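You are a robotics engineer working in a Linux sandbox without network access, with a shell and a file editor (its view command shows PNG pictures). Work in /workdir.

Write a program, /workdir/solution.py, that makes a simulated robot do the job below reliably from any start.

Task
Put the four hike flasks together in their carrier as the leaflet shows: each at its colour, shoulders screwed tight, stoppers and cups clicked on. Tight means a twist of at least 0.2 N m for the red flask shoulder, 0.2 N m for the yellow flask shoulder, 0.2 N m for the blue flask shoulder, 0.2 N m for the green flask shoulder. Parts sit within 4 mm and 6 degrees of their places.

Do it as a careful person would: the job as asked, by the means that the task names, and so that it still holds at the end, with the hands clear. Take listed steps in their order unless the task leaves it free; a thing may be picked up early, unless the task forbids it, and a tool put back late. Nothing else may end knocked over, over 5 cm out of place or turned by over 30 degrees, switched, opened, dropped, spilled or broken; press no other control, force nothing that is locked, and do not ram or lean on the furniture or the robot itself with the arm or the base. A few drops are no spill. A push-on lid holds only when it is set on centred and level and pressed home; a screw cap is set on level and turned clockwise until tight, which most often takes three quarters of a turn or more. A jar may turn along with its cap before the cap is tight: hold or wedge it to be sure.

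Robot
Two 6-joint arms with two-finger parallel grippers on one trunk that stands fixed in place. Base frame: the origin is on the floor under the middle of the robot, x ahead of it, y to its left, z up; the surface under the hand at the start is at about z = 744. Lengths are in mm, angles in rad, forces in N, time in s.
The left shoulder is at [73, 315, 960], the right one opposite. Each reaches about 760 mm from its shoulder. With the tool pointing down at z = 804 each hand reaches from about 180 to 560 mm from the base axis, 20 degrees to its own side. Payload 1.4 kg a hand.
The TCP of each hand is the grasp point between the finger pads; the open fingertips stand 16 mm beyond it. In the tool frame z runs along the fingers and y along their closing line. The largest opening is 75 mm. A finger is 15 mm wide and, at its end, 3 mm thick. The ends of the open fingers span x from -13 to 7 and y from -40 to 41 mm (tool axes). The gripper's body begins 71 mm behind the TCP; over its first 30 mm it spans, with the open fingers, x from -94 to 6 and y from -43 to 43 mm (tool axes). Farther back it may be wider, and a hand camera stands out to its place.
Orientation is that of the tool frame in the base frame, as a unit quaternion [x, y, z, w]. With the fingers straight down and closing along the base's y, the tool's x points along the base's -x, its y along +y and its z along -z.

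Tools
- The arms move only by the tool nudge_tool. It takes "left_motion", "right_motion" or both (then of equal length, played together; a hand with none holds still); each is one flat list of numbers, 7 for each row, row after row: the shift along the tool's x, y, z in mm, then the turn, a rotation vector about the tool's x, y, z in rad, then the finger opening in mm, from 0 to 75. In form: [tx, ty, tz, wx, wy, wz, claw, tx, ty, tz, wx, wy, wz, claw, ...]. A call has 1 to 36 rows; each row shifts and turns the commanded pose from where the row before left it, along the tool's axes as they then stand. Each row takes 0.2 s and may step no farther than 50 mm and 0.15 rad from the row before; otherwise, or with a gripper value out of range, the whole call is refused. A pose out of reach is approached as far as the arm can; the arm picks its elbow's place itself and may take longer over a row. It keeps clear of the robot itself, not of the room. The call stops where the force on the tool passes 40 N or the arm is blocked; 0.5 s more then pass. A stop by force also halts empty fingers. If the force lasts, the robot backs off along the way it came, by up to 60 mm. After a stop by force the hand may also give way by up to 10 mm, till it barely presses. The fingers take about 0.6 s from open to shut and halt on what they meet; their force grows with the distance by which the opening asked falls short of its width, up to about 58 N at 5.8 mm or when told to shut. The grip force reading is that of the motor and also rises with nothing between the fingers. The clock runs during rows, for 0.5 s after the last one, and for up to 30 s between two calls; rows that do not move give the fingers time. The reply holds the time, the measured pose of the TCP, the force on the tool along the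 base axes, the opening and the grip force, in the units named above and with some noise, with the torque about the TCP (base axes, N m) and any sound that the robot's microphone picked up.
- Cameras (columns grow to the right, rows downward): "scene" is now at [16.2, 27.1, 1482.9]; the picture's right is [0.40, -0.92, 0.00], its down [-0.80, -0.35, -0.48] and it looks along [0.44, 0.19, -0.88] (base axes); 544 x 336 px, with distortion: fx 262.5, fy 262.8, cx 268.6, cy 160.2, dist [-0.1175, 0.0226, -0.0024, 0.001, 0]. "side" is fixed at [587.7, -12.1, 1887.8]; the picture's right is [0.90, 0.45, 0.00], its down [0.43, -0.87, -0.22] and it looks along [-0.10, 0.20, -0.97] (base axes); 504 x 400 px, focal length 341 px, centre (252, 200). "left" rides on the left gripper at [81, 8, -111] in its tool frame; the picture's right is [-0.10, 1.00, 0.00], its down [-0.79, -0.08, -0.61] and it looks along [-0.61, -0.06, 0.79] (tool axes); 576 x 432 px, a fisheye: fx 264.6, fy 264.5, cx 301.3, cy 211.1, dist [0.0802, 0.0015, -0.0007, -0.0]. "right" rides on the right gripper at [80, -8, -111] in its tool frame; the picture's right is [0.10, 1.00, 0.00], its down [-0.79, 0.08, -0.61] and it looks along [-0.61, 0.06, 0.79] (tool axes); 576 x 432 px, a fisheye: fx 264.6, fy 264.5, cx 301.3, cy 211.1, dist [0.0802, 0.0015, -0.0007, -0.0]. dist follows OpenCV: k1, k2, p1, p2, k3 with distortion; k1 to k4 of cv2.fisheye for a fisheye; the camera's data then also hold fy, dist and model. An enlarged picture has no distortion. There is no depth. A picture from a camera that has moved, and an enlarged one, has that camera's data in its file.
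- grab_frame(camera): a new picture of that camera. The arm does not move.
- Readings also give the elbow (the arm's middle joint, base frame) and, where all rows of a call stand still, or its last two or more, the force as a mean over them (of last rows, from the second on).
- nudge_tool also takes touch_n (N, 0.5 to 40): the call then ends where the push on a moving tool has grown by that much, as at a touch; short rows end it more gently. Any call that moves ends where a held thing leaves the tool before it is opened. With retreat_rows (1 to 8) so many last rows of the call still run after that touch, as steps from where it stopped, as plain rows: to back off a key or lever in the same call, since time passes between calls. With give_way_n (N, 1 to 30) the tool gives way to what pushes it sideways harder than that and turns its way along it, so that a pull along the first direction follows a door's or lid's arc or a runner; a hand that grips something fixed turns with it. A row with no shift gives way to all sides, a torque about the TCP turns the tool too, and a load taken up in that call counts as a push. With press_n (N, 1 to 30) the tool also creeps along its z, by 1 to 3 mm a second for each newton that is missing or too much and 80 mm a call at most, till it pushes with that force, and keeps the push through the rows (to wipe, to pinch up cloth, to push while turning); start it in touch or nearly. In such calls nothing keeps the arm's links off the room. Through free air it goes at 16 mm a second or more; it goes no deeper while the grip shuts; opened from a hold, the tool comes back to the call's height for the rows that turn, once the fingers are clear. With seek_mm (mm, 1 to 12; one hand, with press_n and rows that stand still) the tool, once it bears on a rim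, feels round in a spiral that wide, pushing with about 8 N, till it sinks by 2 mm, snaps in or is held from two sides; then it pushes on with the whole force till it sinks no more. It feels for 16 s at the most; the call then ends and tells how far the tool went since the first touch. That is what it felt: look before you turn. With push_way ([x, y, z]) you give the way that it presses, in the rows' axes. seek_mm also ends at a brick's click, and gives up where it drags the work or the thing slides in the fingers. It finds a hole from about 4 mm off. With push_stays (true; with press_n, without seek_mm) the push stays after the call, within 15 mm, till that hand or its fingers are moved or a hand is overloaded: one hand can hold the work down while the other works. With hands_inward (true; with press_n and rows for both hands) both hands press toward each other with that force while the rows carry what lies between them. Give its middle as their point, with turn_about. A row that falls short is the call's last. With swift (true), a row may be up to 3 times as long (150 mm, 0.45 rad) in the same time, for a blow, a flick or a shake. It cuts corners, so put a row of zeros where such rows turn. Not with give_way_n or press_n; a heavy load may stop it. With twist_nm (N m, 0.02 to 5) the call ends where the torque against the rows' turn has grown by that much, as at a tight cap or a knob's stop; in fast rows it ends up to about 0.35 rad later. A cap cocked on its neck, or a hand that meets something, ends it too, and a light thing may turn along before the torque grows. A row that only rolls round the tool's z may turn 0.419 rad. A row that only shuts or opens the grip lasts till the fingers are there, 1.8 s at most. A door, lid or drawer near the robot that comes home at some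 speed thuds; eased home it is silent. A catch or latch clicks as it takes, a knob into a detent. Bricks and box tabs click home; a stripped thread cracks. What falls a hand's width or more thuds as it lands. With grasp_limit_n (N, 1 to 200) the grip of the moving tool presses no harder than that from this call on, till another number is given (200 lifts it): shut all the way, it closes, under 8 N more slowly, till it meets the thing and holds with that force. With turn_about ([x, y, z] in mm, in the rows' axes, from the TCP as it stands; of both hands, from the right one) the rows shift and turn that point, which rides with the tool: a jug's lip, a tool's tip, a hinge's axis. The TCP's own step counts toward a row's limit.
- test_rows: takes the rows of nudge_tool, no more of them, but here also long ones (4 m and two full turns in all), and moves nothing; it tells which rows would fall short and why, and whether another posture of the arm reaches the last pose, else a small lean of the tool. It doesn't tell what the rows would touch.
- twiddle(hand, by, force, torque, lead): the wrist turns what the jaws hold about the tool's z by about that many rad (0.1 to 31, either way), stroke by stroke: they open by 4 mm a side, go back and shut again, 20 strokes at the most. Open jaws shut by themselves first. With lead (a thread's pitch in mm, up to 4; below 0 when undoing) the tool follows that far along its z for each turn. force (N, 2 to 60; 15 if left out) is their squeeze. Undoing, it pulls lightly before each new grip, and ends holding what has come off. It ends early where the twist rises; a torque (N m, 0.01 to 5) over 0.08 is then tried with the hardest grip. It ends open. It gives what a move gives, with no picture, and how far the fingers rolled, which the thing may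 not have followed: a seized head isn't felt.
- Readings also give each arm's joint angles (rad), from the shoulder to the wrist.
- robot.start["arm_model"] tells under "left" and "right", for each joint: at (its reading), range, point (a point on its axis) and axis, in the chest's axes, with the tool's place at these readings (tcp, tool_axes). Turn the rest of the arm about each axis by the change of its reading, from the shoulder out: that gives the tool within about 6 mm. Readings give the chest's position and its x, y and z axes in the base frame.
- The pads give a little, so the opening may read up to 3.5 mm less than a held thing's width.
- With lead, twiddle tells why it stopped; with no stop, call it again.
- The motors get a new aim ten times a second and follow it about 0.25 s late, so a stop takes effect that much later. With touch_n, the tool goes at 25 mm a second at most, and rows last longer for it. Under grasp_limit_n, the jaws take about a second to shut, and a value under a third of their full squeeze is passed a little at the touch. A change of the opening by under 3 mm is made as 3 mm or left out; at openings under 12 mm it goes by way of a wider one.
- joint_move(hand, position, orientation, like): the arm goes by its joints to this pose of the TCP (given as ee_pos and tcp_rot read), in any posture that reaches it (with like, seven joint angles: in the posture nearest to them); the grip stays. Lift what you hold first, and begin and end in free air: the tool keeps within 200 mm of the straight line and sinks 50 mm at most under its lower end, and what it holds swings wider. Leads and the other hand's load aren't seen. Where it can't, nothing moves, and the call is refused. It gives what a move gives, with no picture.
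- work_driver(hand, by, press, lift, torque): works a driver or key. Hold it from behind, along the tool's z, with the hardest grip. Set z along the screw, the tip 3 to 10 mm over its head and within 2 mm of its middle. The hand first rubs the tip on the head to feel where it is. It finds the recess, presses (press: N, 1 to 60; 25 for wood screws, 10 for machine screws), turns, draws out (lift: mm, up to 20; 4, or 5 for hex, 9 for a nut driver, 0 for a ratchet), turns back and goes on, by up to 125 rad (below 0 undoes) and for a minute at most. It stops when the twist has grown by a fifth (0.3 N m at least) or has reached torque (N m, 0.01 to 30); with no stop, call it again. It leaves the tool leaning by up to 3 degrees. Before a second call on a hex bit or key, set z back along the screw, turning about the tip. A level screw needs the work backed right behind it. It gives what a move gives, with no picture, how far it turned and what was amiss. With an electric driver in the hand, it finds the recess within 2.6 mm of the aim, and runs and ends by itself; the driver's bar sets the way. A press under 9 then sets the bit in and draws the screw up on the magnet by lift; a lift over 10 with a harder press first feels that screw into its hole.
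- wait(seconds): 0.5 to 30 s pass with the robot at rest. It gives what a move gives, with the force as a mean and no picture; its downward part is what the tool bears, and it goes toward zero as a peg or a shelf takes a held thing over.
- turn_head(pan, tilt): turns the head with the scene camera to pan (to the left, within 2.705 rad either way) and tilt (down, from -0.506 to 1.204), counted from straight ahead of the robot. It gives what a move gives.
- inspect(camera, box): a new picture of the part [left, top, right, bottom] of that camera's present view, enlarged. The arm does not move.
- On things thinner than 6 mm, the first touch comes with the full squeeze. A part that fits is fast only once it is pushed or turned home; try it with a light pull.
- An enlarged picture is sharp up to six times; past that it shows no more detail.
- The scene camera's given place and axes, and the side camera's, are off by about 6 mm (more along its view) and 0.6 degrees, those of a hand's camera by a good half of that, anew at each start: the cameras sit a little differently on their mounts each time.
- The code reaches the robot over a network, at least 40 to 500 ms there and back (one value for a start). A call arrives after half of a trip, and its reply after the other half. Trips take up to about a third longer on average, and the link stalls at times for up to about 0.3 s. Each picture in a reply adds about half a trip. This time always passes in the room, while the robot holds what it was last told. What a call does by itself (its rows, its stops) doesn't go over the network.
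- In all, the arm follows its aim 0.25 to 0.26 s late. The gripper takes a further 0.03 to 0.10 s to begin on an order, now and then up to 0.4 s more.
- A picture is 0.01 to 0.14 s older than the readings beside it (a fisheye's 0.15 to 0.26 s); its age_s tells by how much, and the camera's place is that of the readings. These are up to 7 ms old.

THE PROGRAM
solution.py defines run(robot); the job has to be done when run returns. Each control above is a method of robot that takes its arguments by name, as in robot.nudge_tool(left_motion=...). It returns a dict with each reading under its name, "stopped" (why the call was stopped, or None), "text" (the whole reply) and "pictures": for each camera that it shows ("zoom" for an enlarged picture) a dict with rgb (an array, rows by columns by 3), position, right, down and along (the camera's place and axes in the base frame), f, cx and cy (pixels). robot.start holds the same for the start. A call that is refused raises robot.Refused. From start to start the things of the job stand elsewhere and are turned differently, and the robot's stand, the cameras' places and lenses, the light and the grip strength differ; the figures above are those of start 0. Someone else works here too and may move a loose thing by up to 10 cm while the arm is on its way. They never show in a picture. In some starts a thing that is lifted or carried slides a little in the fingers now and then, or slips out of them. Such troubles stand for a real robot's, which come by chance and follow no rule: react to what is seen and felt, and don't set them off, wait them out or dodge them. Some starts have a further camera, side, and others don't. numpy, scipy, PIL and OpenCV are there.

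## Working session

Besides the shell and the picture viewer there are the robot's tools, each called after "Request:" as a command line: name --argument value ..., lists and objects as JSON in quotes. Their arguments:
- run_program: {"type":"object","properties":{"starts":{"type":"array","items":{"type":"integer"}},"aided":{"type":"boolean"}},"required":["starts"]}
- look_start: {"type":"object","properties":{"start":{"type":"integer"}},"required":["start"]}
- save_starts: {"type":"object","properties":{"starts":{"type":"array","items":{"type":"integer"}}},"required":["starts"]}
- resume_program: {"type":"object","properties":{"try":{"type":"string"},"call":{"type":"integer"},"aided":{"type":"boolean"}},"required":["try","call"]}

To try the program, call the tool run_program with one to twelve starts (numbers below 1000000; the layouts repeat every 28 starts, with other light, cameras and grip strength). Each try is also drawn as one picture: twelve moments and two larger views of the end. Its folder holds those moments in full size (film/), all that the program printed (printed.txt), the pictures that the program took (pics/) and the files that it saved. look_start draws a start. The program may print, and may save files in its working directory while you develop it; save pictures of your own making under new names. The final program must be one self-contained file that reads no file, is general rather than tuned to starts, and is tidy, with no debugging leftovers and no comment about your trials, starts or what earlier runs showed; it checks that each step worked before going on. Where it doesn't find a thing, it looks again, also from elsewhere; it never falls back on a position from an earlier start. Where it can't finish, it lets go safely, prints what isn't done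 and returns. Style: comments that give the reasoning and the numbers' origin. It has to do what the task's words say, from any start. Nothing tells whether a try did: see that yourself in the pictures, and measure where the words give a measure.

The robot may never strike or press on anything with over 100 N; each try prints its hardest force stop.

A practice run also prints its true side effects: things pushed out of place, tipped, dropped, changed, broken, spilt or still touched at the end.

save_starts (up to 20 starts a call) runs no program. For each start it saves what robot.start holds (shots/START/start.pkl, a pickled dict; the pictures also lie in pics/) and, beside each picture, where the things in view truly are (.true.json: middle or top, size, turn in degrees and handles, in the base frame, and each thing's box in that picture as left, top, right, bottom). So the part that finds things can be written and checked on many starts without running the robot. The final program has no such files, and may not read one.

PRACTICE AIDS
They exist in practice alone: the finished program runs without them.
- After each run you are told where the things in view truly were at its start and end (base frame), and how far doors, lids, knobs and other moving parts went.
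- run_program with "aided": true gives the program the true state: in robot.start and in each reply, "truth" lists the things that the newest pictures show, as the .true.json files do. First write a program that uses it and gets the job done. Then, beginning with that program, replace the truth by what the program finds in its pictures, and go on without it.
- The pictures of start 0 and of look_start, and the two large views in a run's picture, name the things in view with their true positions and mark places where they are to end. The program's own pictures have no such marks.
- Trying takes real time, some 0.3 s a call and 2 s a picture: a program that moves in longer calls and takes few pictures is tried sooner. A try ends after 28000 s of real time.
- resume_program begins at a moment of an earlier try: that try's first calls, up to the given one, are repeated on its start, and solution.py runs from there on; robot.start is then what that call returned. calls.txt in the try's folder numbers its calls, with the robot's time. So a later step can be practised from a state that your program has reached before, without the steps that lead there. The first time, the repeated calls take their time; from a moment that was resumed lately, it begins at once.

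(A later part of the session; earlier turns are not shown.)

Request:
run_program --starts '[1,2,4,5,6,7,8,9,10,11,12,13]' --aided true

```text
start 1: the program ran to its end; ended at 58 s after 34 calls; force stops 0; side effects: none; picture: runs/018_start1/film.png
truly, at the start (base frame, mm): flask carrier middle [565.0, 193.0, 752.0], turned -86.0 degrees; red flask case middle [468.0, 427.0, 794.0], turned -49.0 degrees; flask liner middle [649.0, -17.0, 805.0], turned -17.0 degrees; yellow flask case middle [592.0, 478.0, 794.0], turned -169.0 degrees; flask liner middle [512.0, -311.0, 805.0], turned -67.0 degrees; blue flask case middle [442.0, 631.0, 794.0], turned 83.0 degrees; flask liner middle [679.0, -133.0, 805.0], turned -70.0 degrees; green flask case middle [672.0, 293.0, 794.0], turned 161.0 degrees; flask liner middle [540.0, -53.0, 805.0], turned -32.0 degrees; red flask shoulder middle [319.0, 510.0, 752.0], turned -36.0 degrees; flask stopper middle [559.0, 399.0, 747.0], turned 124.0 degrees; red flask cup middle [552.0, -221.0, 755.0], turned -83.0 degrees; yellow flask shoulder middle [391.0, 196.0, 752.0], turned 16.0 degrees; flask stopper middle [469.0, 248.0, 747.0], turned -86.0 degrees; yellow flask cup middle [433.0, -103.0, 755.0], turned 42.0 degrees; blue flask shoulder middle [426.0, 517.0, 752.0], turned -166.0 degrees
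truly, at the end (base frame, mm): flask carrier middle [565.0, 193.0, 752.0], turned -86.0 degrees; red flask case middle [468.0, 427.0, 794.0], turned -49.0 degrees; flask liner middle [649.0, -17.0, 805.0], turned -17.0 degrees; yellow flask case middle [592.0, 478.0, 794.0], turned -169.0 degrees; flask liner middle [512.0, -311.0, 805.0], turned -67.0 degrees; blue flask case middle [442.0, 631.0, 794.0], turned 83.0 degrees; flask liner middle [679.0, -133.0, 805.0], turned -70.0 degrees; green flask case middle [672.0, 293.0, 794.0], turned 161.0 degrees; flask liner middle [540.0, -53.0, 805.0], turned -32.0 degrees; red flask shoulder middle [319.0, 510.0, 752.0], turned -36.0 degrees; flask stopper middle [559.0, 399.0, 747.0], turned 124.0 degrees; red flask cup middle [552.0, -221.0, 755.0], turned -83.0 degrees; yellow flask shoulder middle [391.0, 196.0, 752.0], turned 16.0 degrees; flask stopper middle [469.0, 248.0, 747.0], turned -86.0 degrees; yellow flask cup middle [433.0, -103.0, 755.0], turned 42.0 degrees; blue flask shoulder middle [426.0, 517.0, 752.0], turned -166.0 degrees

start 2: the program ran to its end; ended at 58 s after 34 calls; force stops 0; side effects: none; picture: runs/018_start2/film.png
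truly, at the start (base frame, mm): flask carrier middle [557.0, 217.0, 767.0], turned -95.0 degrees; red flask case middle [529.0, 473.0, 809.0], turned -173.0 degrees; flask liner middle [434.0, -285.0, 820.0], turned 62.0 degrees; yellow flask case middle [689.0, 380.0, 809.0], turned -173.0 degrees; flask liner middle [675.0, -194.0, 820.0], turned -131.0 degrees; blue flask case middle [722.0, 535.0, 809.0], turned -7.0 degrees; flask liner middle [678.0, -102.0, 820.0], turned -148.0 degrees; green flask case middle [509.0, 587.0, 809.0], turned -143.0 degrees; flask liner middle [680.0, 57.0, 820.0], turned -153.0 degrees; red flask shoulder middle [383.0, 551.0, 767.0], turned -107.0 degrees; flask stopper middle [462.0, 351.0, 762.0], turned -102.0 degrees; red flask cup middle [328.0, -98.0, 770.0], turned 106.0 degrees; yellow flask shoulder middle [360.0, 300.0, 767.0], turned 146.0 degrees; flask stopper middle [448.0, 298.0, 762.0], turned -74.0 degrees; yellow flask cup middle [456.0, -39.0, 770.0], turned -129.0 degrees; blue flask shoulder middle [528.0, 726.0, 767.0], turned 138.0 degrees
truly, at the end (base frame, mm): flask carrier middle [557.0, 217.0, 767.0], turned -95.0 degrees; red flask case middle [529.0, 473.0, 809.0], turned -173.0 degrees; flask liner middle [434.0, -285.0, 820.0], turned 62.0 degrees; yellow flask case middle [689.0, 380.0, 809.0], turned -173.0 degrees; flask liner middle [675.0, -194.0, 820.0], turned -131.0 degrees; blue flask case middle [722.0, 535.0, 809.0], turned -7.0 degrees; flask liner middle [678.0, -102.0, 820.0], turned -148.0 degrees; green flask case middle [509.0, 587.0, 809.0], turned -143.0 degrees; flask liner middle [680.0, 57.0, 820.0], turned -153.0 degrees; red flask shoulder middle [383.0, 551.0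, 767.0], turned -107.0 degrees; flask stopper middle [462.0, 351.0, 762.0], turned -102.0 degrees; red flask cup middle [328.0, -98.0, 770.0], turned 106.0 degrees; yellow flask shoulder middle [360.0, 300.0, 767.0], turned 146.0 degrees; flask stopper middle [448.0, 298.0, 762.0], turned -74.0 degrees; yellow flask cup middle [456.0, -39.0, 770.0], turned -129.0 degrees; blue flask shoulder middle [528.0, 726.0, 767.0], turned 138.0 degrees

start 4: the program ran to its end; ended at 46 s after 34 calls; force stops 0; side effects: none; picture: runs/018_start4/film.png
truly, at the start (base frame, mm): flask carrier middle [538.0, 193.0, 765.0], turned -95.0 degrees; red flask case middle [391.0, 705.0, 807.0], turned 124.0 degrees; flask liner middle [633.0, 28.0, 818.0], turned 144.0 degrees; yellow flask case middle [656.0, 300.0, 807.0], turned 67.0 degrees; flask liner middle [493.0, -166.0, 818.0], turned 94.0 degrees; blue flask case middle [628.0, 645.0, 807.0], turned -108.0 degrees; flask liner middle [636.0, 120.0, 818.0], turned 32.0 degrees; green flask case middle [563.0, 456.0, 807.0], turned -93.0 degrees; flask liner middle [395.0, -84.0, 818.0], turned 83.0 degrees; red flask shoulder middle [365.0, 477.0, 765.0], turned -72.0 degrees; flask stopper middle [440.0, 288.0, 760.0], turned -71.0 degrees; red flask cup middle [321.0, -175.0, 768.0], turned -92.0 degrees; yellow flask shoulder middle [337.0, 241.0, 765.0], turned -77.0 degrees; flask stopper middle [449.0, 221.0, 760.0], turned 24.0 degrees; yellow flask cup middle [301.0, -82.0, 768.0], turned -65.0 degrees; blue flask shoulder middle [517.0, 599.0, 765.0], turned -112.0 degrees
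truly, at the end (base frame, mm): flask carrier middle [538.0, 193.0, 765.0], turned -95.0 degrees; red flask case middle [391.0, 705.0, 807.0], turned 124.0 degrees; flask liner middle [633.0, 28.0, 818.0], turned 144.0 degrees; yellow flask case middle [656.0, 300.0, 807.0], turned 67.0 degrees; flask liner middle [493.0, -166.0, 818.0], turned 94.0 degrees; blue flask case middle [628.0, 645.0, 807.0], turned -108.0 degrees; flask liner middle [636.0, 120.0, 818.0], turned 32.0 degrees; green flask case middle [563.0, 456.0, 807.0], turned -93.0 degrees; flask liner middle [395.0, -84.0, 818.0], turned 83.0 degrees; red flask shoulder middle [365.0, 477.0, 765.0], turned -72.0 degrees; flask stopper middle [440.0, 288.0, 760.0], turned -71.0 degrees; red flask cup middle [321.0, -175.0, 768.0], turned -92.0 degrees; yellow flask shoulder middle [337.0, 241.0, 765.0], turned -77.0 degrees; flask stopper middle [449.0, 221.0, 760.0], turned 24.0 degrees; yellow flask cup middle [301.0, -82.0, 768.0], turned -65.0 degrees; blue flask shoulder middle [517.0, 599.0, 765.0], turned -112.0 degrees

start 5: the program ran to its end; ended at 46 s after 34 calls; force stops 0; side effects: none; picture: runs/018_start5/film.png
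truly, at the start (base frame, mm): flask carrier middle [587.0, 303.0, 759.0], turned 72.0 degrees; red flask case middle [470.0, 572.0, 801.0], turned -8.0 degrees; flask liner middle [516.0, -152.0, 812.0], turned 174.0 degrees; yellow flask case middle [614.0, 540.0, 801.0], turned -147.0 degrees; flask liner middle [477.0, 7.0, 812.0], turned -3.0 degrees; blue flask case middle [568.0, 652.0, 801.0], turned 88.0 degrees; flask liner middle [444.0, -76.0, 812.0], turned -176.0 degrees; green flask case middle [527.0, 790.0, 801.0], turned -39.0 degrees; flask liner middle [697.0, -3.0, 812.0], turned 15.0 degrees; red flask shoulder middle [356.0, 546.0, 759.0], turned -27.0 degrees; flask stopper middle [437.0, 368.0, 754.0], turned -90.0 degrees; red flask cup middle [388.0, -162.0, 762.0], turned -114.0 degrees; yellow flask shoulder middle [366.0, 314.0, 759.0], turned 102.0 degrees; flask stopper middle [434.0, 311.0, 754.0], turned -81.0 degrees; yellow flask cup middle [358.0, -5.0, 762.0], turned -57.0 degrees; blue flask shoulder middle [373.0, 679.0, 759.0], turned -126.0 degrees
truly, at the end (base frame, mm): flask carrier middle [587.0, 303.0, 759.0], turned 72.0 degrees; red flask case middle [470.0, 572.0, 801.0], turned -8.0 degrees; flask liner middle [516.0, -152.0, 812.0], turned 174.0 degrees; yellow flask case middle [614.0, 540.0, 801.0], turned -147.0 degrees; flask liner middle [477.0, 7.0, 812.0], turned -3.0 degrees; blue flask case middle [568.0, 652.0, 801.0], turned 88.0 degrees; flask liner middle [444.0, -76.0, 812.0], turned -176.0 degrees; green flask case middle [527.0, 790.0, 801.0], turned -39.0 degrees; flask liner middle [697.0, -3.0, 812.0], turned 15.0 degrees; red flask shoulder middle [356.0, 546.0, 759.0], turned -27.0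 degrees; flask stopper middle [437.0, 368.0, 754.0], turned -90.0 degrees; red flask cup middle [388.0, -162.0, 762.0], turned -114.0 degrees; yellow flask shoulder middle [366.0, 314.0, 759.0], turned 102.0 degrees; flask stopper middle [434.0, 311.0, 754.0], turned -81.0 degrees; yellow flask cup middle [358.0, -5.0, 762.0], turned -57.0 degrees; blue flask shoulder middle [373.0, 679.0, 759.0], turned -126.0 degrees

start 6: the program ran to its end; ended at 45 s after 34 calls; force stops 0; side effects: none; picture: runs/018_start6/film.png
truly, at the start (base frame, mm): flask carrier middle [584.0, 264.0, 755.0], turned -90.0 degrees; red flask case middle [419.0, 478.0, 798.0], turned -66.0 degrees; flask liner middle [658.0, -65.0, 808.0], turned 76.0 degrees; yellow flask case middle [529.0, 529.0, 798.0], turned -1.0 degrees; flask liner middle [490.0, -57.0, 808.0], turned 123.0 degrees; blue flask case middle [652.0, 573.0, 798.0], turned 136.0 degrees; flask liner middle [584.0, -149.0, 808.0], turned -18.0 degrees; green flask case middle [417.0, 634.0, 798.0], turned 94.0 degrees; flask liner middle [432.0, -164.0, 808.0], turned 97.0 degrees; red flask shoulder middle [326.0, 528.0, 755.0], turned 18.0 degrees; flask stopper middle [475.0, 361.0, 750.0], turned -76.0 degrees; red flask cup middle [330.0, -126.0, 759.0], turned -107.0 degrees; yellow flask shoulder middle [360.0, 333.0, 755.0], turned 159.0 degrees; flask stopper middle [485.0, 286.0, 750.0], turned 10.0 degrees; yellow flask cup middle [448.0, 33.0, 759.0], turned -69.0 degrees; blue flask shoulder middle [273.0, 669.0, 755.0], turned 143.0 degrees
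truly, at the end (base frame, mm): flask carrier middle [584.0, 264.0, 755.0], turned -90.0 degrees; red flask case middle [419.0, 478.0, 798.0], turned -66.0 degrees; flask liner middle [658.0, -65.0, 808.0], turned 76.0 degrees; yellow flask case middle [529.0, 529.0, 798.0], turned -1.0 degrees; flask liner middle [490.0, -57.0, 808.0], turned 123.0 degrees; blue flask case middle [652.0, 573.0, 798.0], turned 136.0 degrees; flask liner middle [584.0, -149.0, 808.0], turned -18.0 degrees; green flask case middle [417.0, 634.0, 798.0], turned 94.0 degrees; flask liner middle [432.0, -164.0, 808.0], turned 97.0 degrees; red flask shoulder middle [326.0, 528.0, 755.0], turned 18.0 degrees; flask stopper middle [475.0, 361.0, 750.0], turned -76.0 degrees; red flask cup middle [330.0, -126.0, 759.0], turned -107.0 degrees; yellow flask shoulder middle [360.0, 333.0, 755.0], turned 159.0 degrees; flask stopper middle [485.0, 286.0, 750.0], turned 10.0 degrees; yellow flask cup middle [448.0, 33.0, 759.0], turned -69.0 degrees; blue flask shoulder middle [273.0, 669.0, 755.0], turned 143.0 degrees

start 7: the program ran to its end; ended at 49 s after 34 calls; force stops 0; side effects: none; picture: runs/018_start7/film.png
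truly, at the start (base frame, mm): flask carrier middle [493.0, 217.0, 755.0], turned -73.0 degrees; red flask case middle [485.0, 675.0, 797.0], turned -114.0 degrees; flask liner middle [521.0, -142.0, 808.0], turned -121.0 degrees; yellow flask case middle [636.0, 503.0, 797.0], turned -18.0 degrees; flask liner middle [516.0, -8.0, 808.0], turned 175.0 degrees; blue flask case middle [231.0, 630.0, 797.0], turned 52.0 degrees; flask liner middle [612.0, -124.0, 808.0], turned 137.0 degrees; green flask case middle [337.0, 476.0, 797.0], turned -37.0 degrees; flask liner middle [422.0, -253.0, 808.0], turned -71.0 degrees; red flask shoulder middle [226.0, 446.0, 755.0], turned -164.0 degrees; flask stopper middle [321.0, 270.0, 750.0], turned -93.0 degrees; red flask cup middle [425.0, -171.0, 758.0], turned 1.0 degrees; yellow flask shoulder middle [336.0, 360.0, 755.0], turned 175.0 degrees; flask stopper middle [346.0, 197.0, 750.0], turned -102.0 degrees; yellow flask cup middle [233.0, 7.0, 758.0], turned -146.0 degrees; blue flask shoulder middle [189.0, 532.0, 755.0], turned -77.0 degrees
truly, at the end (base frame, mm): flask carrier middle [493.0, 217.0, 755.0], turned -73.0 degrees; red flask case middle [485.0, 675.0, 797.0], turned -114.0 degrees; flask liner middle [521.0, -142.0, 808.0], turned -121.0 degrees; yellow flask case middle [636.0, 503.0, 797.0], turned -18.0 degrees; flask liner middle [516.0, -8.0, 808.0], turned 175.0 degrees; blue flask case middle [231.0, 630.0, 797.0], turned 52.0 degrees; flask liner middle [612.0, -124.0, 808.0], turned 137.0 degrees; green flask case middle [337.0, 476.0, 797.0], turned -37.0 degrees; flask liner middle [422.0, -253.0, 808.0], turned -71.0 degrees; red flask shoulder middle [226.0, 446.0, 755.0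], turned -164.0 degrees; flask stopper middle [321.0, 270.0, 750.0], turned -93.0 degrees; red flask cup middle [425.0, -171.0, 758.0], turned 1.0 degrees; yellow flask shoulder middle [336.0, 360.0, 755.0], turned 175.0 degrees; flask stopper middle [346.0, 197.0, 750.0], turned -102.0 degrees; yellow flask cup middle [233.0, 7.0, 758.0], turned -146.0 degrees; blue flask shoulder middle [189.0, 532.0, 755.0], turned -77.0 degrees

start 8: the program ran to its end; ended at 54 s after 34 calls; force stops 0; side effects: none; picture: runs/018_start8/film.png
truly, at the start (base frame, mm): flask carrier middle [501.0, 144.0, 766.0], turned -94.0 degrees; red flask case middle [562.0, 397.0, 809.0], turned -58.0 degrees; flask liner middle [625.0, -232.0, 819.0], turned 104.0 degrees; yellow flask case middle [518.0, 546.0, 809.0], turned -94.0 degrees; flask liner middle [546.0, -152.0, 819.0], turned -131.0 degrees; blue flask case middle [678.0, 410.0, 809.0], turned -76.0 degrees; flask liner middle [614.0, 17.0, 819.0], turned 12.0 degrees; green flask case middle [622.0, 238.0, 809.0], turned 134.0 degrees; flask liner middle [510.0, -293.0, 819.0], turned 37.0 degrees; red flask shoulder middle [339.0, 423.0, 766.0], turned 148.0 degrees; flask stopper middle [411.0, 280.0, 761.0], turned -109.0 degrees; red flask cup middle [369.0, -252.0, 770.0], turned -55.0 degrees; yellow flask shoulder middle [298.0, 198.0, 766.0], turned -112.0 degrees; flask stopper middle [397.0, 214.0, 761.0], turned -81.0 degrees; yellow flask cup middle [436.0, -123.0, 770.0], turned 75.0 degrees; blue flask shoulder middle [359.0, 618.0, 766.0], turned -50.0 degrees
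truly, at the end (base frame, mm): flask carrier middle [501.0, 144.0, 766.0], turned -94.0 degrees; red flask case middle [562.0, 397.0, 809.0], turned -58.0 degrees; flask liner middle [625.0, -232.0, 819.0], turned 104.0 degrees; yellow flask case middle [518.0, 546.0, 809.0], turned -94.0 degrees; flask liner middle [546.0, -152.0, 819.0], turned -131.0 degrees; blue flask case middle [678.0, 410.0, 809.0], turned -76.0 degrees; flask liner middle [614.0, 17.0, 819.0], turned 12.0 degrees; green flask case middle [622.0, 238.0, 809.0], turned 134.0 degrees; flask liner middle [510.0, -293.0, 819.0], turned 37.0 degrees; red flask shoulder middle [339.0, 423.0, 766.0], turned 148.0 degrees; flask stopper middle [411.0, 280.0, 761.0], turned -109.0 degrees; red flask cup middle [369.0, -252.0, 770.0], turned -55.0 degrees; yellow flask shoulder middle [298.0, 198.0, 766.0], turned -112.0 degrees; flask stopper middle [397.0, 214.0, 761.0], turned -81.0 degrees; yellow flask cup middle [436.0, -123.0, 770.0], turned 75.0 degrees; blue flask shoulder middle [359.0, 618.0, 766.0], turned -50.0 degrees

start 9: the program ran to its end; ended at 47 s after 34 calls; force stops 0; side effects: none; picture: runs/018_start9/film.png
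truly, at the start (base frame, mm): flask carrier middle [557.0, 277.0, 769.0], turned -87.0 degrees; red flask case middle [474.0, 515.0, 811.0], turned -17.0 degrees; flask liner middle [543.0, -13.0, 822.0], turned -114.0 degrees; yellow flask case middle [672.0, 317.0, 811.0], turned 98.0 degrees; flask liner middle [518.0, -193.0, 822.0], turned 14.0 degrees; blue flask case middle [602.0, 789.0, 811.0], turned -73.0 degrees; flask liner middle [595.0, -107.0, 822.0], turned 30.0 degrees; green flask case middle [658.0, 586.0, 811.0], turned 176.0 degrees; flask liner middle [697.0, -11.0, 822.0], turned -17.0 degrees; red flask shoulder middle [375.0, 554.0, 769.0], turned -103.0 degrees; flask stopper middle [437.0, 421.0, 764.0], turned -81.0 degrees; red flask cup middle [407.0, -104.0, 772.0], turned -101.0 degrees; yellow flask shoulder middle [331.0, 359.0, 769.0], turned 3.0 degrees; flask stopper middle [424.0, 347.0, 764.0], turned -94.0 degrees; yellow flask cup middle [421.0, -16.0, 772.0], turned -79.0 degrees; blue flask shoulder middle [314.0, 661.0, 769.0], turned -97.0 degrees
truly, at the end (base frame, mm): flask carrier middle [557.0, 277.0, 769.0], turned -87.0 degrees; red flask case middle [474.0, 515.0, 811.0], turned -17.0 degrees; flask liner middle [543.0, -13.0, 822.0], turned -114.0 degrees; yellow flask case middle [672.0, 317.0, 811.0], turned 98.0 degrees; flask liner middle [518.0, -193.0, 822.0], turned 14.0 degrees; blue flask case middle [602.0, 789.0, 811.0], turned -73.0 degrees; flask liner middle [595.0, -107.0, 822.0], turned 30.0 degrees; green flask case middle [658.0, 586.0, 811.0], turned 176.0 degrees; flask liner middle [697.0, -11.0, 822.0], turned -17.0 degrees; red flask shoulder middle [375.0, 554.0, 769.0], turned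 -103.0 degrees; flask stopper middle [437.0, 421.0, 764.0], turned -81.0 degrees; red flask cup middle [407.0, -104.0, 772.0], turned -101.0 degrees; yellow flask shoulder middle [331.0, 359.0, 769.0], turned 3.0 degrees; flask stopper middle [424.0, 347.0, 764.0], turned -94.0 degrees; yellow flask cup middle [421.0, -16.0, 772.0], turned -79.0 degrees; blue flask shoulder middle [314.0, 661.0, 769.0], turned -97.0 degrees

start 10: the program ran to its end; ended at 43 s after 34 calls; force stops 0; side effects: none; picture: runs/018_start10/film.png
truly, at the start (base frame, mm): flask carrier middle [594.0, 191.0, 757.0], turned -92.0 degrees; red flask case middle [597.0, 504.0, 799.0], turned -19.0 degrees; flask liner middle [713.0, 172.0, 810.0], turned -113.0 degrees; yellow flask case middle [560.0, 631.0, 799.0], turned 144.0 degrees; flask liner middle [579.0, -226.0, 810.0], turned 169.0 degrees; blue flask case middle [718.0, 463.0, 799.0], turned 92.0 degrees; flask liner middle [660.0, -89.0, 810.0], turned 38.0 degrees; green flask case middle [422.0, 658.0, 799.0], turned -140.0 degrees; flask liner middle [420.0, -118.0, 810.0], turned 100.0 degrees; red flask shoulder middle [368.0, 479.0, 757.0], turned -1.0 degrees; flask stopper middle [482.0, 323.0, 752.0], turned -99.0 degrees; red flask cup middle [487.0, -257.0, 760.0], turned -16.0 degrees; yellow flask shoulder middle [411.0, 258.0, 757.0], turned -75.0 degrees; flask stopper middle [454.0, 105.0, 752.0], turned -98.0 degrees; yellow flask cup middle [323.0, -77.0, 760.0], turned 10.0 degrees; blue flask shoulder middle [484.0, 525.0, 757.0], turned -95.0 degrees
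truly, at the end (base frame, mm): flask carrier middle [594.0, 191.0, 757.0], turned -92.0 degrees; red flask case middle [597.0, 504.0, 799.0], turned -19.0 degrees; flask liner middle [713.0, 172.0, 810.0], turned -113.0 degrees; yellow flask case middle [560.0, 631.0, 799.0], turned 144.0 degrees; flask liner middle [579.0, -226.0, 810.0], turned 169.0 degrees; blue flask case middle [718.0, 463.0, 799.0], turned 92.0 degrees; flask liner middle [660.0, -89.0, 810.0], turned 38.0 degrees; green flask case middle [422.0, 658.0, 799.0], turned -140.0 degrees; flask liner middle [420.0, -118.0, 810.0], turned 100.0 degrees; red flask shoulder middle [368.0, 479.0, 757.0], turned -1.0 degrees; flask stopper middle [482.0, 323.0, 752.0], turned -99.0 degrees; red flask cup middle [487.0, -257.0, 760.0], turned -16.0 degrees; yellow flask shoulder middle [411.0, 258.0, 757.0], turned -75.0 degrees; flask stopper middle [454.0, 105.0, 752.0], turned -98.0 degrees; yellow flask cup middle [323.0, -77.0, 760.0], turned 10.0 degrees; blue flask shoulder middle [484.0, 525.0, 757.0], turned -95.0 degrees

start 11: the program ran to its end; ended at 45 s after 34 calls; force stops 0; side effects: none; picture: runs/018_start11/film.png
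truly, at the start (base frame, mm): flask carrier middle [564.0, 183.0, 761.0], turned -94.0 degrees; red flask case middle [532.0, 427.0, 803.0], turned -112.0 degrees; flask liner middle [654.0, -99.0, 814.0], turned 138.0 degrees; yellow flask case middle [686.0, 232.0, 803.0], turned 124.0 degrees; flask liner middle [513.0, -95.0, 814.0], turned 133.0 degrees; blue flask case middle [465.0, 535.0, 803.0], turned -61.0 degrees; flask liner middle [449.0, -315.0, 814.0], turned -75.0 degrees; green flask case middle [745.0, 436.0, 803.0], turned 117.0 degrees; flask liner middle [773.0, -224.0, 814.0], turned -130.0 degrees; red flask shoulder middle [367.0, 520.0, 761.0], turned 110.0 degrees; flask stopper middle [448.0, 277.0, 756.0], turned -95.0 degrees; red flask cup middle [386.0, -225.0, 764.0], turned 27.0 degrees; yellow flask shoulder middle [345.0, 274.0, 761.0], turned -50.0 degrees; flask stopper middle [466.0, 207.0, 756.0], turned -8.0 degrees; yellow flask cup middle [408.0, -72.0, 764.0], turned -93.0 degrees; blue flask shoulder middle [496.0, 666.0, 761.0], turned -24.0 degrees
truly, at the end (base frame, mm): flask carrier middle [564.0, 183.0, 761.0], turned -94.0 degrees; red flask case middle [532.0, 427.0, 803.0], turned -112.0 degrees; flask liner middle [654.0, -99.0, 814.0], turned 138.0 degrees; yellow flask case middle [686.0, 232.0, 803.0], turned 124.0 degrees; flask liner middle [513.0, -95.0, 814.0], turned 133.0 degrees; blue flask case middle [465.0, 535.0, 803.0], turned -61.0 degrees; flask liner middle [449.0, -315.0, 814.0], turned -75.0 degrees; green flask case middle [745.0, 436.0, 803.0], turned 117.0 degrees; flask liner middle [773.0, -224.0, 814.0], turned -130.0 degrees; red flask shoulder middle [367.0, 520.0, 761.0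], turned 110.0 degrees; flask stopper middle [448.0, 277.0, 756.0], turned -95.0 degrees; red flask cup middle [386.0, -225.0, 764.0], turned 27.0 degrees; yellow flask shoulder middle [345.0, 274.0, 761.0], turned -50.0 degrees; flask stopper middle [466.0, 207.0, 756.0], turned -8.0 degrees; yellow flask cup middle [408.0, -72.0, 764.0], turned -93.0 degrees; blue flask shoulder middle [496.0, 666.0, 761.0], turned -24.0 degrees

start 12: the program ran to its end; ended at 45 s after 34 calls; force stops 0; side effects: none; picture: runs/018_start12/film.png
truly, at the start (base frame, mm): flask carrier middle [558.0, 103.0, 761.0], turned -96.0 degrees; red flask case middle [488.0, 442.0, 804.0], turned 3.0 degrees; flask liner middle [534.0, -269.0, 814.0], turned 145.0 degrees; yellow flask case middle [686.0, 276.0, 804.0], turned 81.0 degrees; flask liner middle [685.0, -25.0, 814.0], turned 85.0 degrees; blue flask case middle [555.0, 546.0, 804.0], turned -102.0 degrees; flask liner middle [650.0, -222.0, 814.0], turned 166.0 degrees; green flask case middle [747.0, 523.0, 804.0], turned -150.0 degrees; flask liner middle [453.0, -117.0, 814.0], turned -3.0 degrees; red flask shoulder middle [389.0, 482.0, 761.0], turned -48.0 degrees; flask stopper middle [484.0, 291.0, 756.0], turned -93.0 degrees; red flask cup middle [354.0, -219.0, 765.0], turned -171.0 degrees; yellow flask shoulder middle [373.0, 216.0, 761.0], turned -63.0 degrees; flask stopper middle [478.0, 225.0, 756.0], turned -86.0 degrees; yellow flask cup middle [348.0, -113.0, 765.0], turned 87.0 degrees; blue flask shoulder middle [422.0, 579.0, 761.0], turned -100.0 degrees
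truly, at the end (base frame, mm): flask carrier middle [558.0, 103.0, 761.0], turned -96.0 degrees; red flask case middle [488.0, 442.0, 804.0], turned 3.0 degrees; flask liner middle [534.0, -269.0, 814.0], turned 145.0 degrees; yellow flask case middle [686.0, 276.0, 804.0], turned 81.0 degrees; flask liner middle [685.0, -25.0, 814.0], turned 85.0 degrees; blue flask case middle [555.0, 546.0, 804.0], turned -102.0 degrees; flask liner middle [650.0, -222.0, 814.0], turned 166.0 degrees; green flask case middle [747.0, 523.0, 804.0], turned -150.0 degrees; flask liner middle [453.0, -117.0, 814.0], turned -3.0 degrees; red flask shoulder middle [389.0, 482.0, 761.0], turned -48.0 degrees; flask stopper middle [484.0, 291.0, 756.0], turned -93.0 degrees; red flask cup middle [354.0, -219.0, 765.0], turned -171.0 degrees; yellow flask shoulder middle [373.0, 216.0, 761.0], turned -63.0 degrees; flask stopper middle [478.0, 225.0, 756.0], turned -86.0 degrees; yellow flask cup middle [348.0, -113.0, 765.0], turned 87.0 degrees; blue flask shoulder middle [422.0, 579.0, 761.0], turned -100.0 degrees

start 13: the program ran to its end; ended at 47 s after 34 calls; force stops 0; side effects: none; picture: runs/018_start13/film.png
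truly, at the start (base frame, mm): flask carrier middle [559.0, 249.0, 755.0], turned 100.0 degrees; red flask case middle [481.0, 648.0, 798.0], turned 83.0 degrees; flask liner middle [590.0, -17.0, 808.0], turned -83.0 degrees; yellow flask case middle [432.0, 508.0, 798.0], turned -86.0 degrees; flask liner middle [523.0, 8.0, 808.0], turned -170.0 degrees; blue flask case middle [654.0, 709.0, 798.0], turned 53.0 degrees; flask liner middle [575.0, -240.0, 808.0], turned 28.0 degrees; green flask case middle [374.0, 714.0, 798.0], turned 161.0 degrees; flask liner middle [579.0, -145.0, 808.0], turned 167.0 degrees; red flask shoulder middle [328.0, 520.0, 755.0], turned -54.0 degrees; flask stopper middle [381.0, 386.0, 750.0], turned -125.0 degrees; red flask cup middle [489.0, -148.0, 759.0], turned 86.0 degrees; yellow flask shoulder middle [306.0, 319.0, 755.0], turned 77.0 degrees; flask stopper middle [394.0, 277.0, 750.0], turned -155.0 degrees; yellow flask cup middle [398.0, -45.0, 759.0], turned 125.0 degrees; blue flask shoulder middle [306.0, 620.0, 755.0], turned -99.0 degrees
truly, at the end (base frame, mm): flask carrier middle [559.0, 249.0, 755.0], turned 100.0 degrees; red flask case middle [481.0, 648.0, 798.0], turned 83.0 degrees; flask liner middle [590.0, -17.0, 808.0], turned -83.0 degrees; yellow flask case middle [432.0, 508.0, 798.0], turned -86.0 degrees; flask liner middle [523.0, 8.0, 808.0], turned -170.0 degrees; blue flask case middle [654.0, 709.0, 798.0], turned 53.0 degrees; flask liner middle [575.0, -240.0, 808.0], turned 28.0 degrees; green flask case middle [374.0, 714.0, 798.0], turned 161.0 degrees; flask liner middle [579.0, -145.0, 808.0], turned 167.0 degrees; red flask shoulder middle [328.0, 520.0, 755.0], turned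 -54.0 degrees; flask stopper middle [381.0, 386.0, 750.0], turned -125.0 degrees; red flask cup middle [489.0, -148.0, 759.0], turned 86.0 degrees; yellow flask shoulder middle [306.0, 319.0, 755.0], turned 77.0 degrees; flask stopper middle [394.0, 277.0, 750.0], turned -155.0 degrees; yellow flask cup middle [398.0, -45.0, 759.0], turned 125.0 degrees; blue flask shoulder middle [306.0, 620.0, 755.0], turned -99.0 degrees
```

```bash
cd /workdir && ls runs | tail -13
```

```text
017_start0
018_start1
018_start10
018_start11
018_start12
018_start13
018_start2
018_start4
018_start5
018_start6
018_start7
018_start8
018_start9
```

```bash
cd /workdir && python - <<'EOF'
exec(open('dev/kin.py').read()); exec(open('dev/vis0.py').read())
def mosaic(tiles):
    f=np.median([t['f'] for t in tiles]); lo=np.min([[-t['cx']/t['f'],-t['cy']/t['f']] for t in tiles],0)*f
    hi=np.max([[(t['rgb'].shape[1]-t['cx'])/t['f'],(t['rgb'].shape[0]-t['cy'])/t['f']] for t in tiles],0)*f
    w,h=(hi-lo).astype(int); out=np.zeros((h,w,3),np.uint8)
    for t in tiles:
        s=f/t['f']; M=np.array([[s,0,(.5-t['cx'])*s-lo[0]-.5],[0,s,(.5-t['cy'])*s-lo[1]-.5]])
        cv2.warpAffine(t['rgb'],M,(w,h),out,cv2.INTER_CUBIC,cv2.BORDER_TRANSPARENT)
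    return dict(tiles[0],rgb=out,f=f,cx=-lo[0],cy=-lo[1])
ims=[]
for s in (7,9):
    L=[l for l in pickle.load(open(f'runs/018_start{s}/log.pkl','rb')) if l['kind']=='pic']
    T=[l['pic'] for l in L if l['tag']=='tile']; print([(round(t['f']),t['rgb'].shape) for t in T], {k:v for k,v in T[0].items() if k!='rgb'})
    M=mosaic(T); ims.append(M['rgb'][...,::-1]); print(M['rgb'].shape)
cv2.imwrite('pics/m.png',ims[0]); cv2.imwrite('pics/m2.png',ims[1])
EOF
```

```text
[(638, (333, 544, 3)), (719, (333, 544, 3)), (639, (333, 544, 3)), (653, (333, 544, 3)), (745, (333, 544, 3)), (651, (333, 544, 3)), (606, (333, 544, 3)), (694, (333, 544, 3)), (609, (333, 544, 3))] {'position': array([  22.4,   25.2, 1487.9]), 'right': array([ 0.35, -0.94,  0.  ]), 'down': array([-0.79, -0.29, -0.54]), 'along': array([ 0.51,  0.19, -0.84]), 'f': 637.8, 'cx': 753.4, 'cy': 445.1, 'age_s': 0.023}
(968, 1592, 3)
[(625, (333, 544, 3)), (705, (333, 544, 3)), (626, (333, 544, 3)), (638, (333, 544, 3)), (732, (333, 544, 3)), (637, (333, 544, 3)), (593, (333, 544, 3)), (679, (333, 544, 3)), (597, (333, 544, 3))] {'position': array([  22.3,   25.1, 1487.8]), 'right': array([ 0.34, -0.94,  0.  ]), 'down': array([-0.79, -0.29, -0.54]), 'along': array([ 0.51,  0.19, -0.84]), 'f': 624.6, 'cx': 752.8, 'cy': 444.5, 'age_s': 0.021}
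(965, 1589, 3)
```

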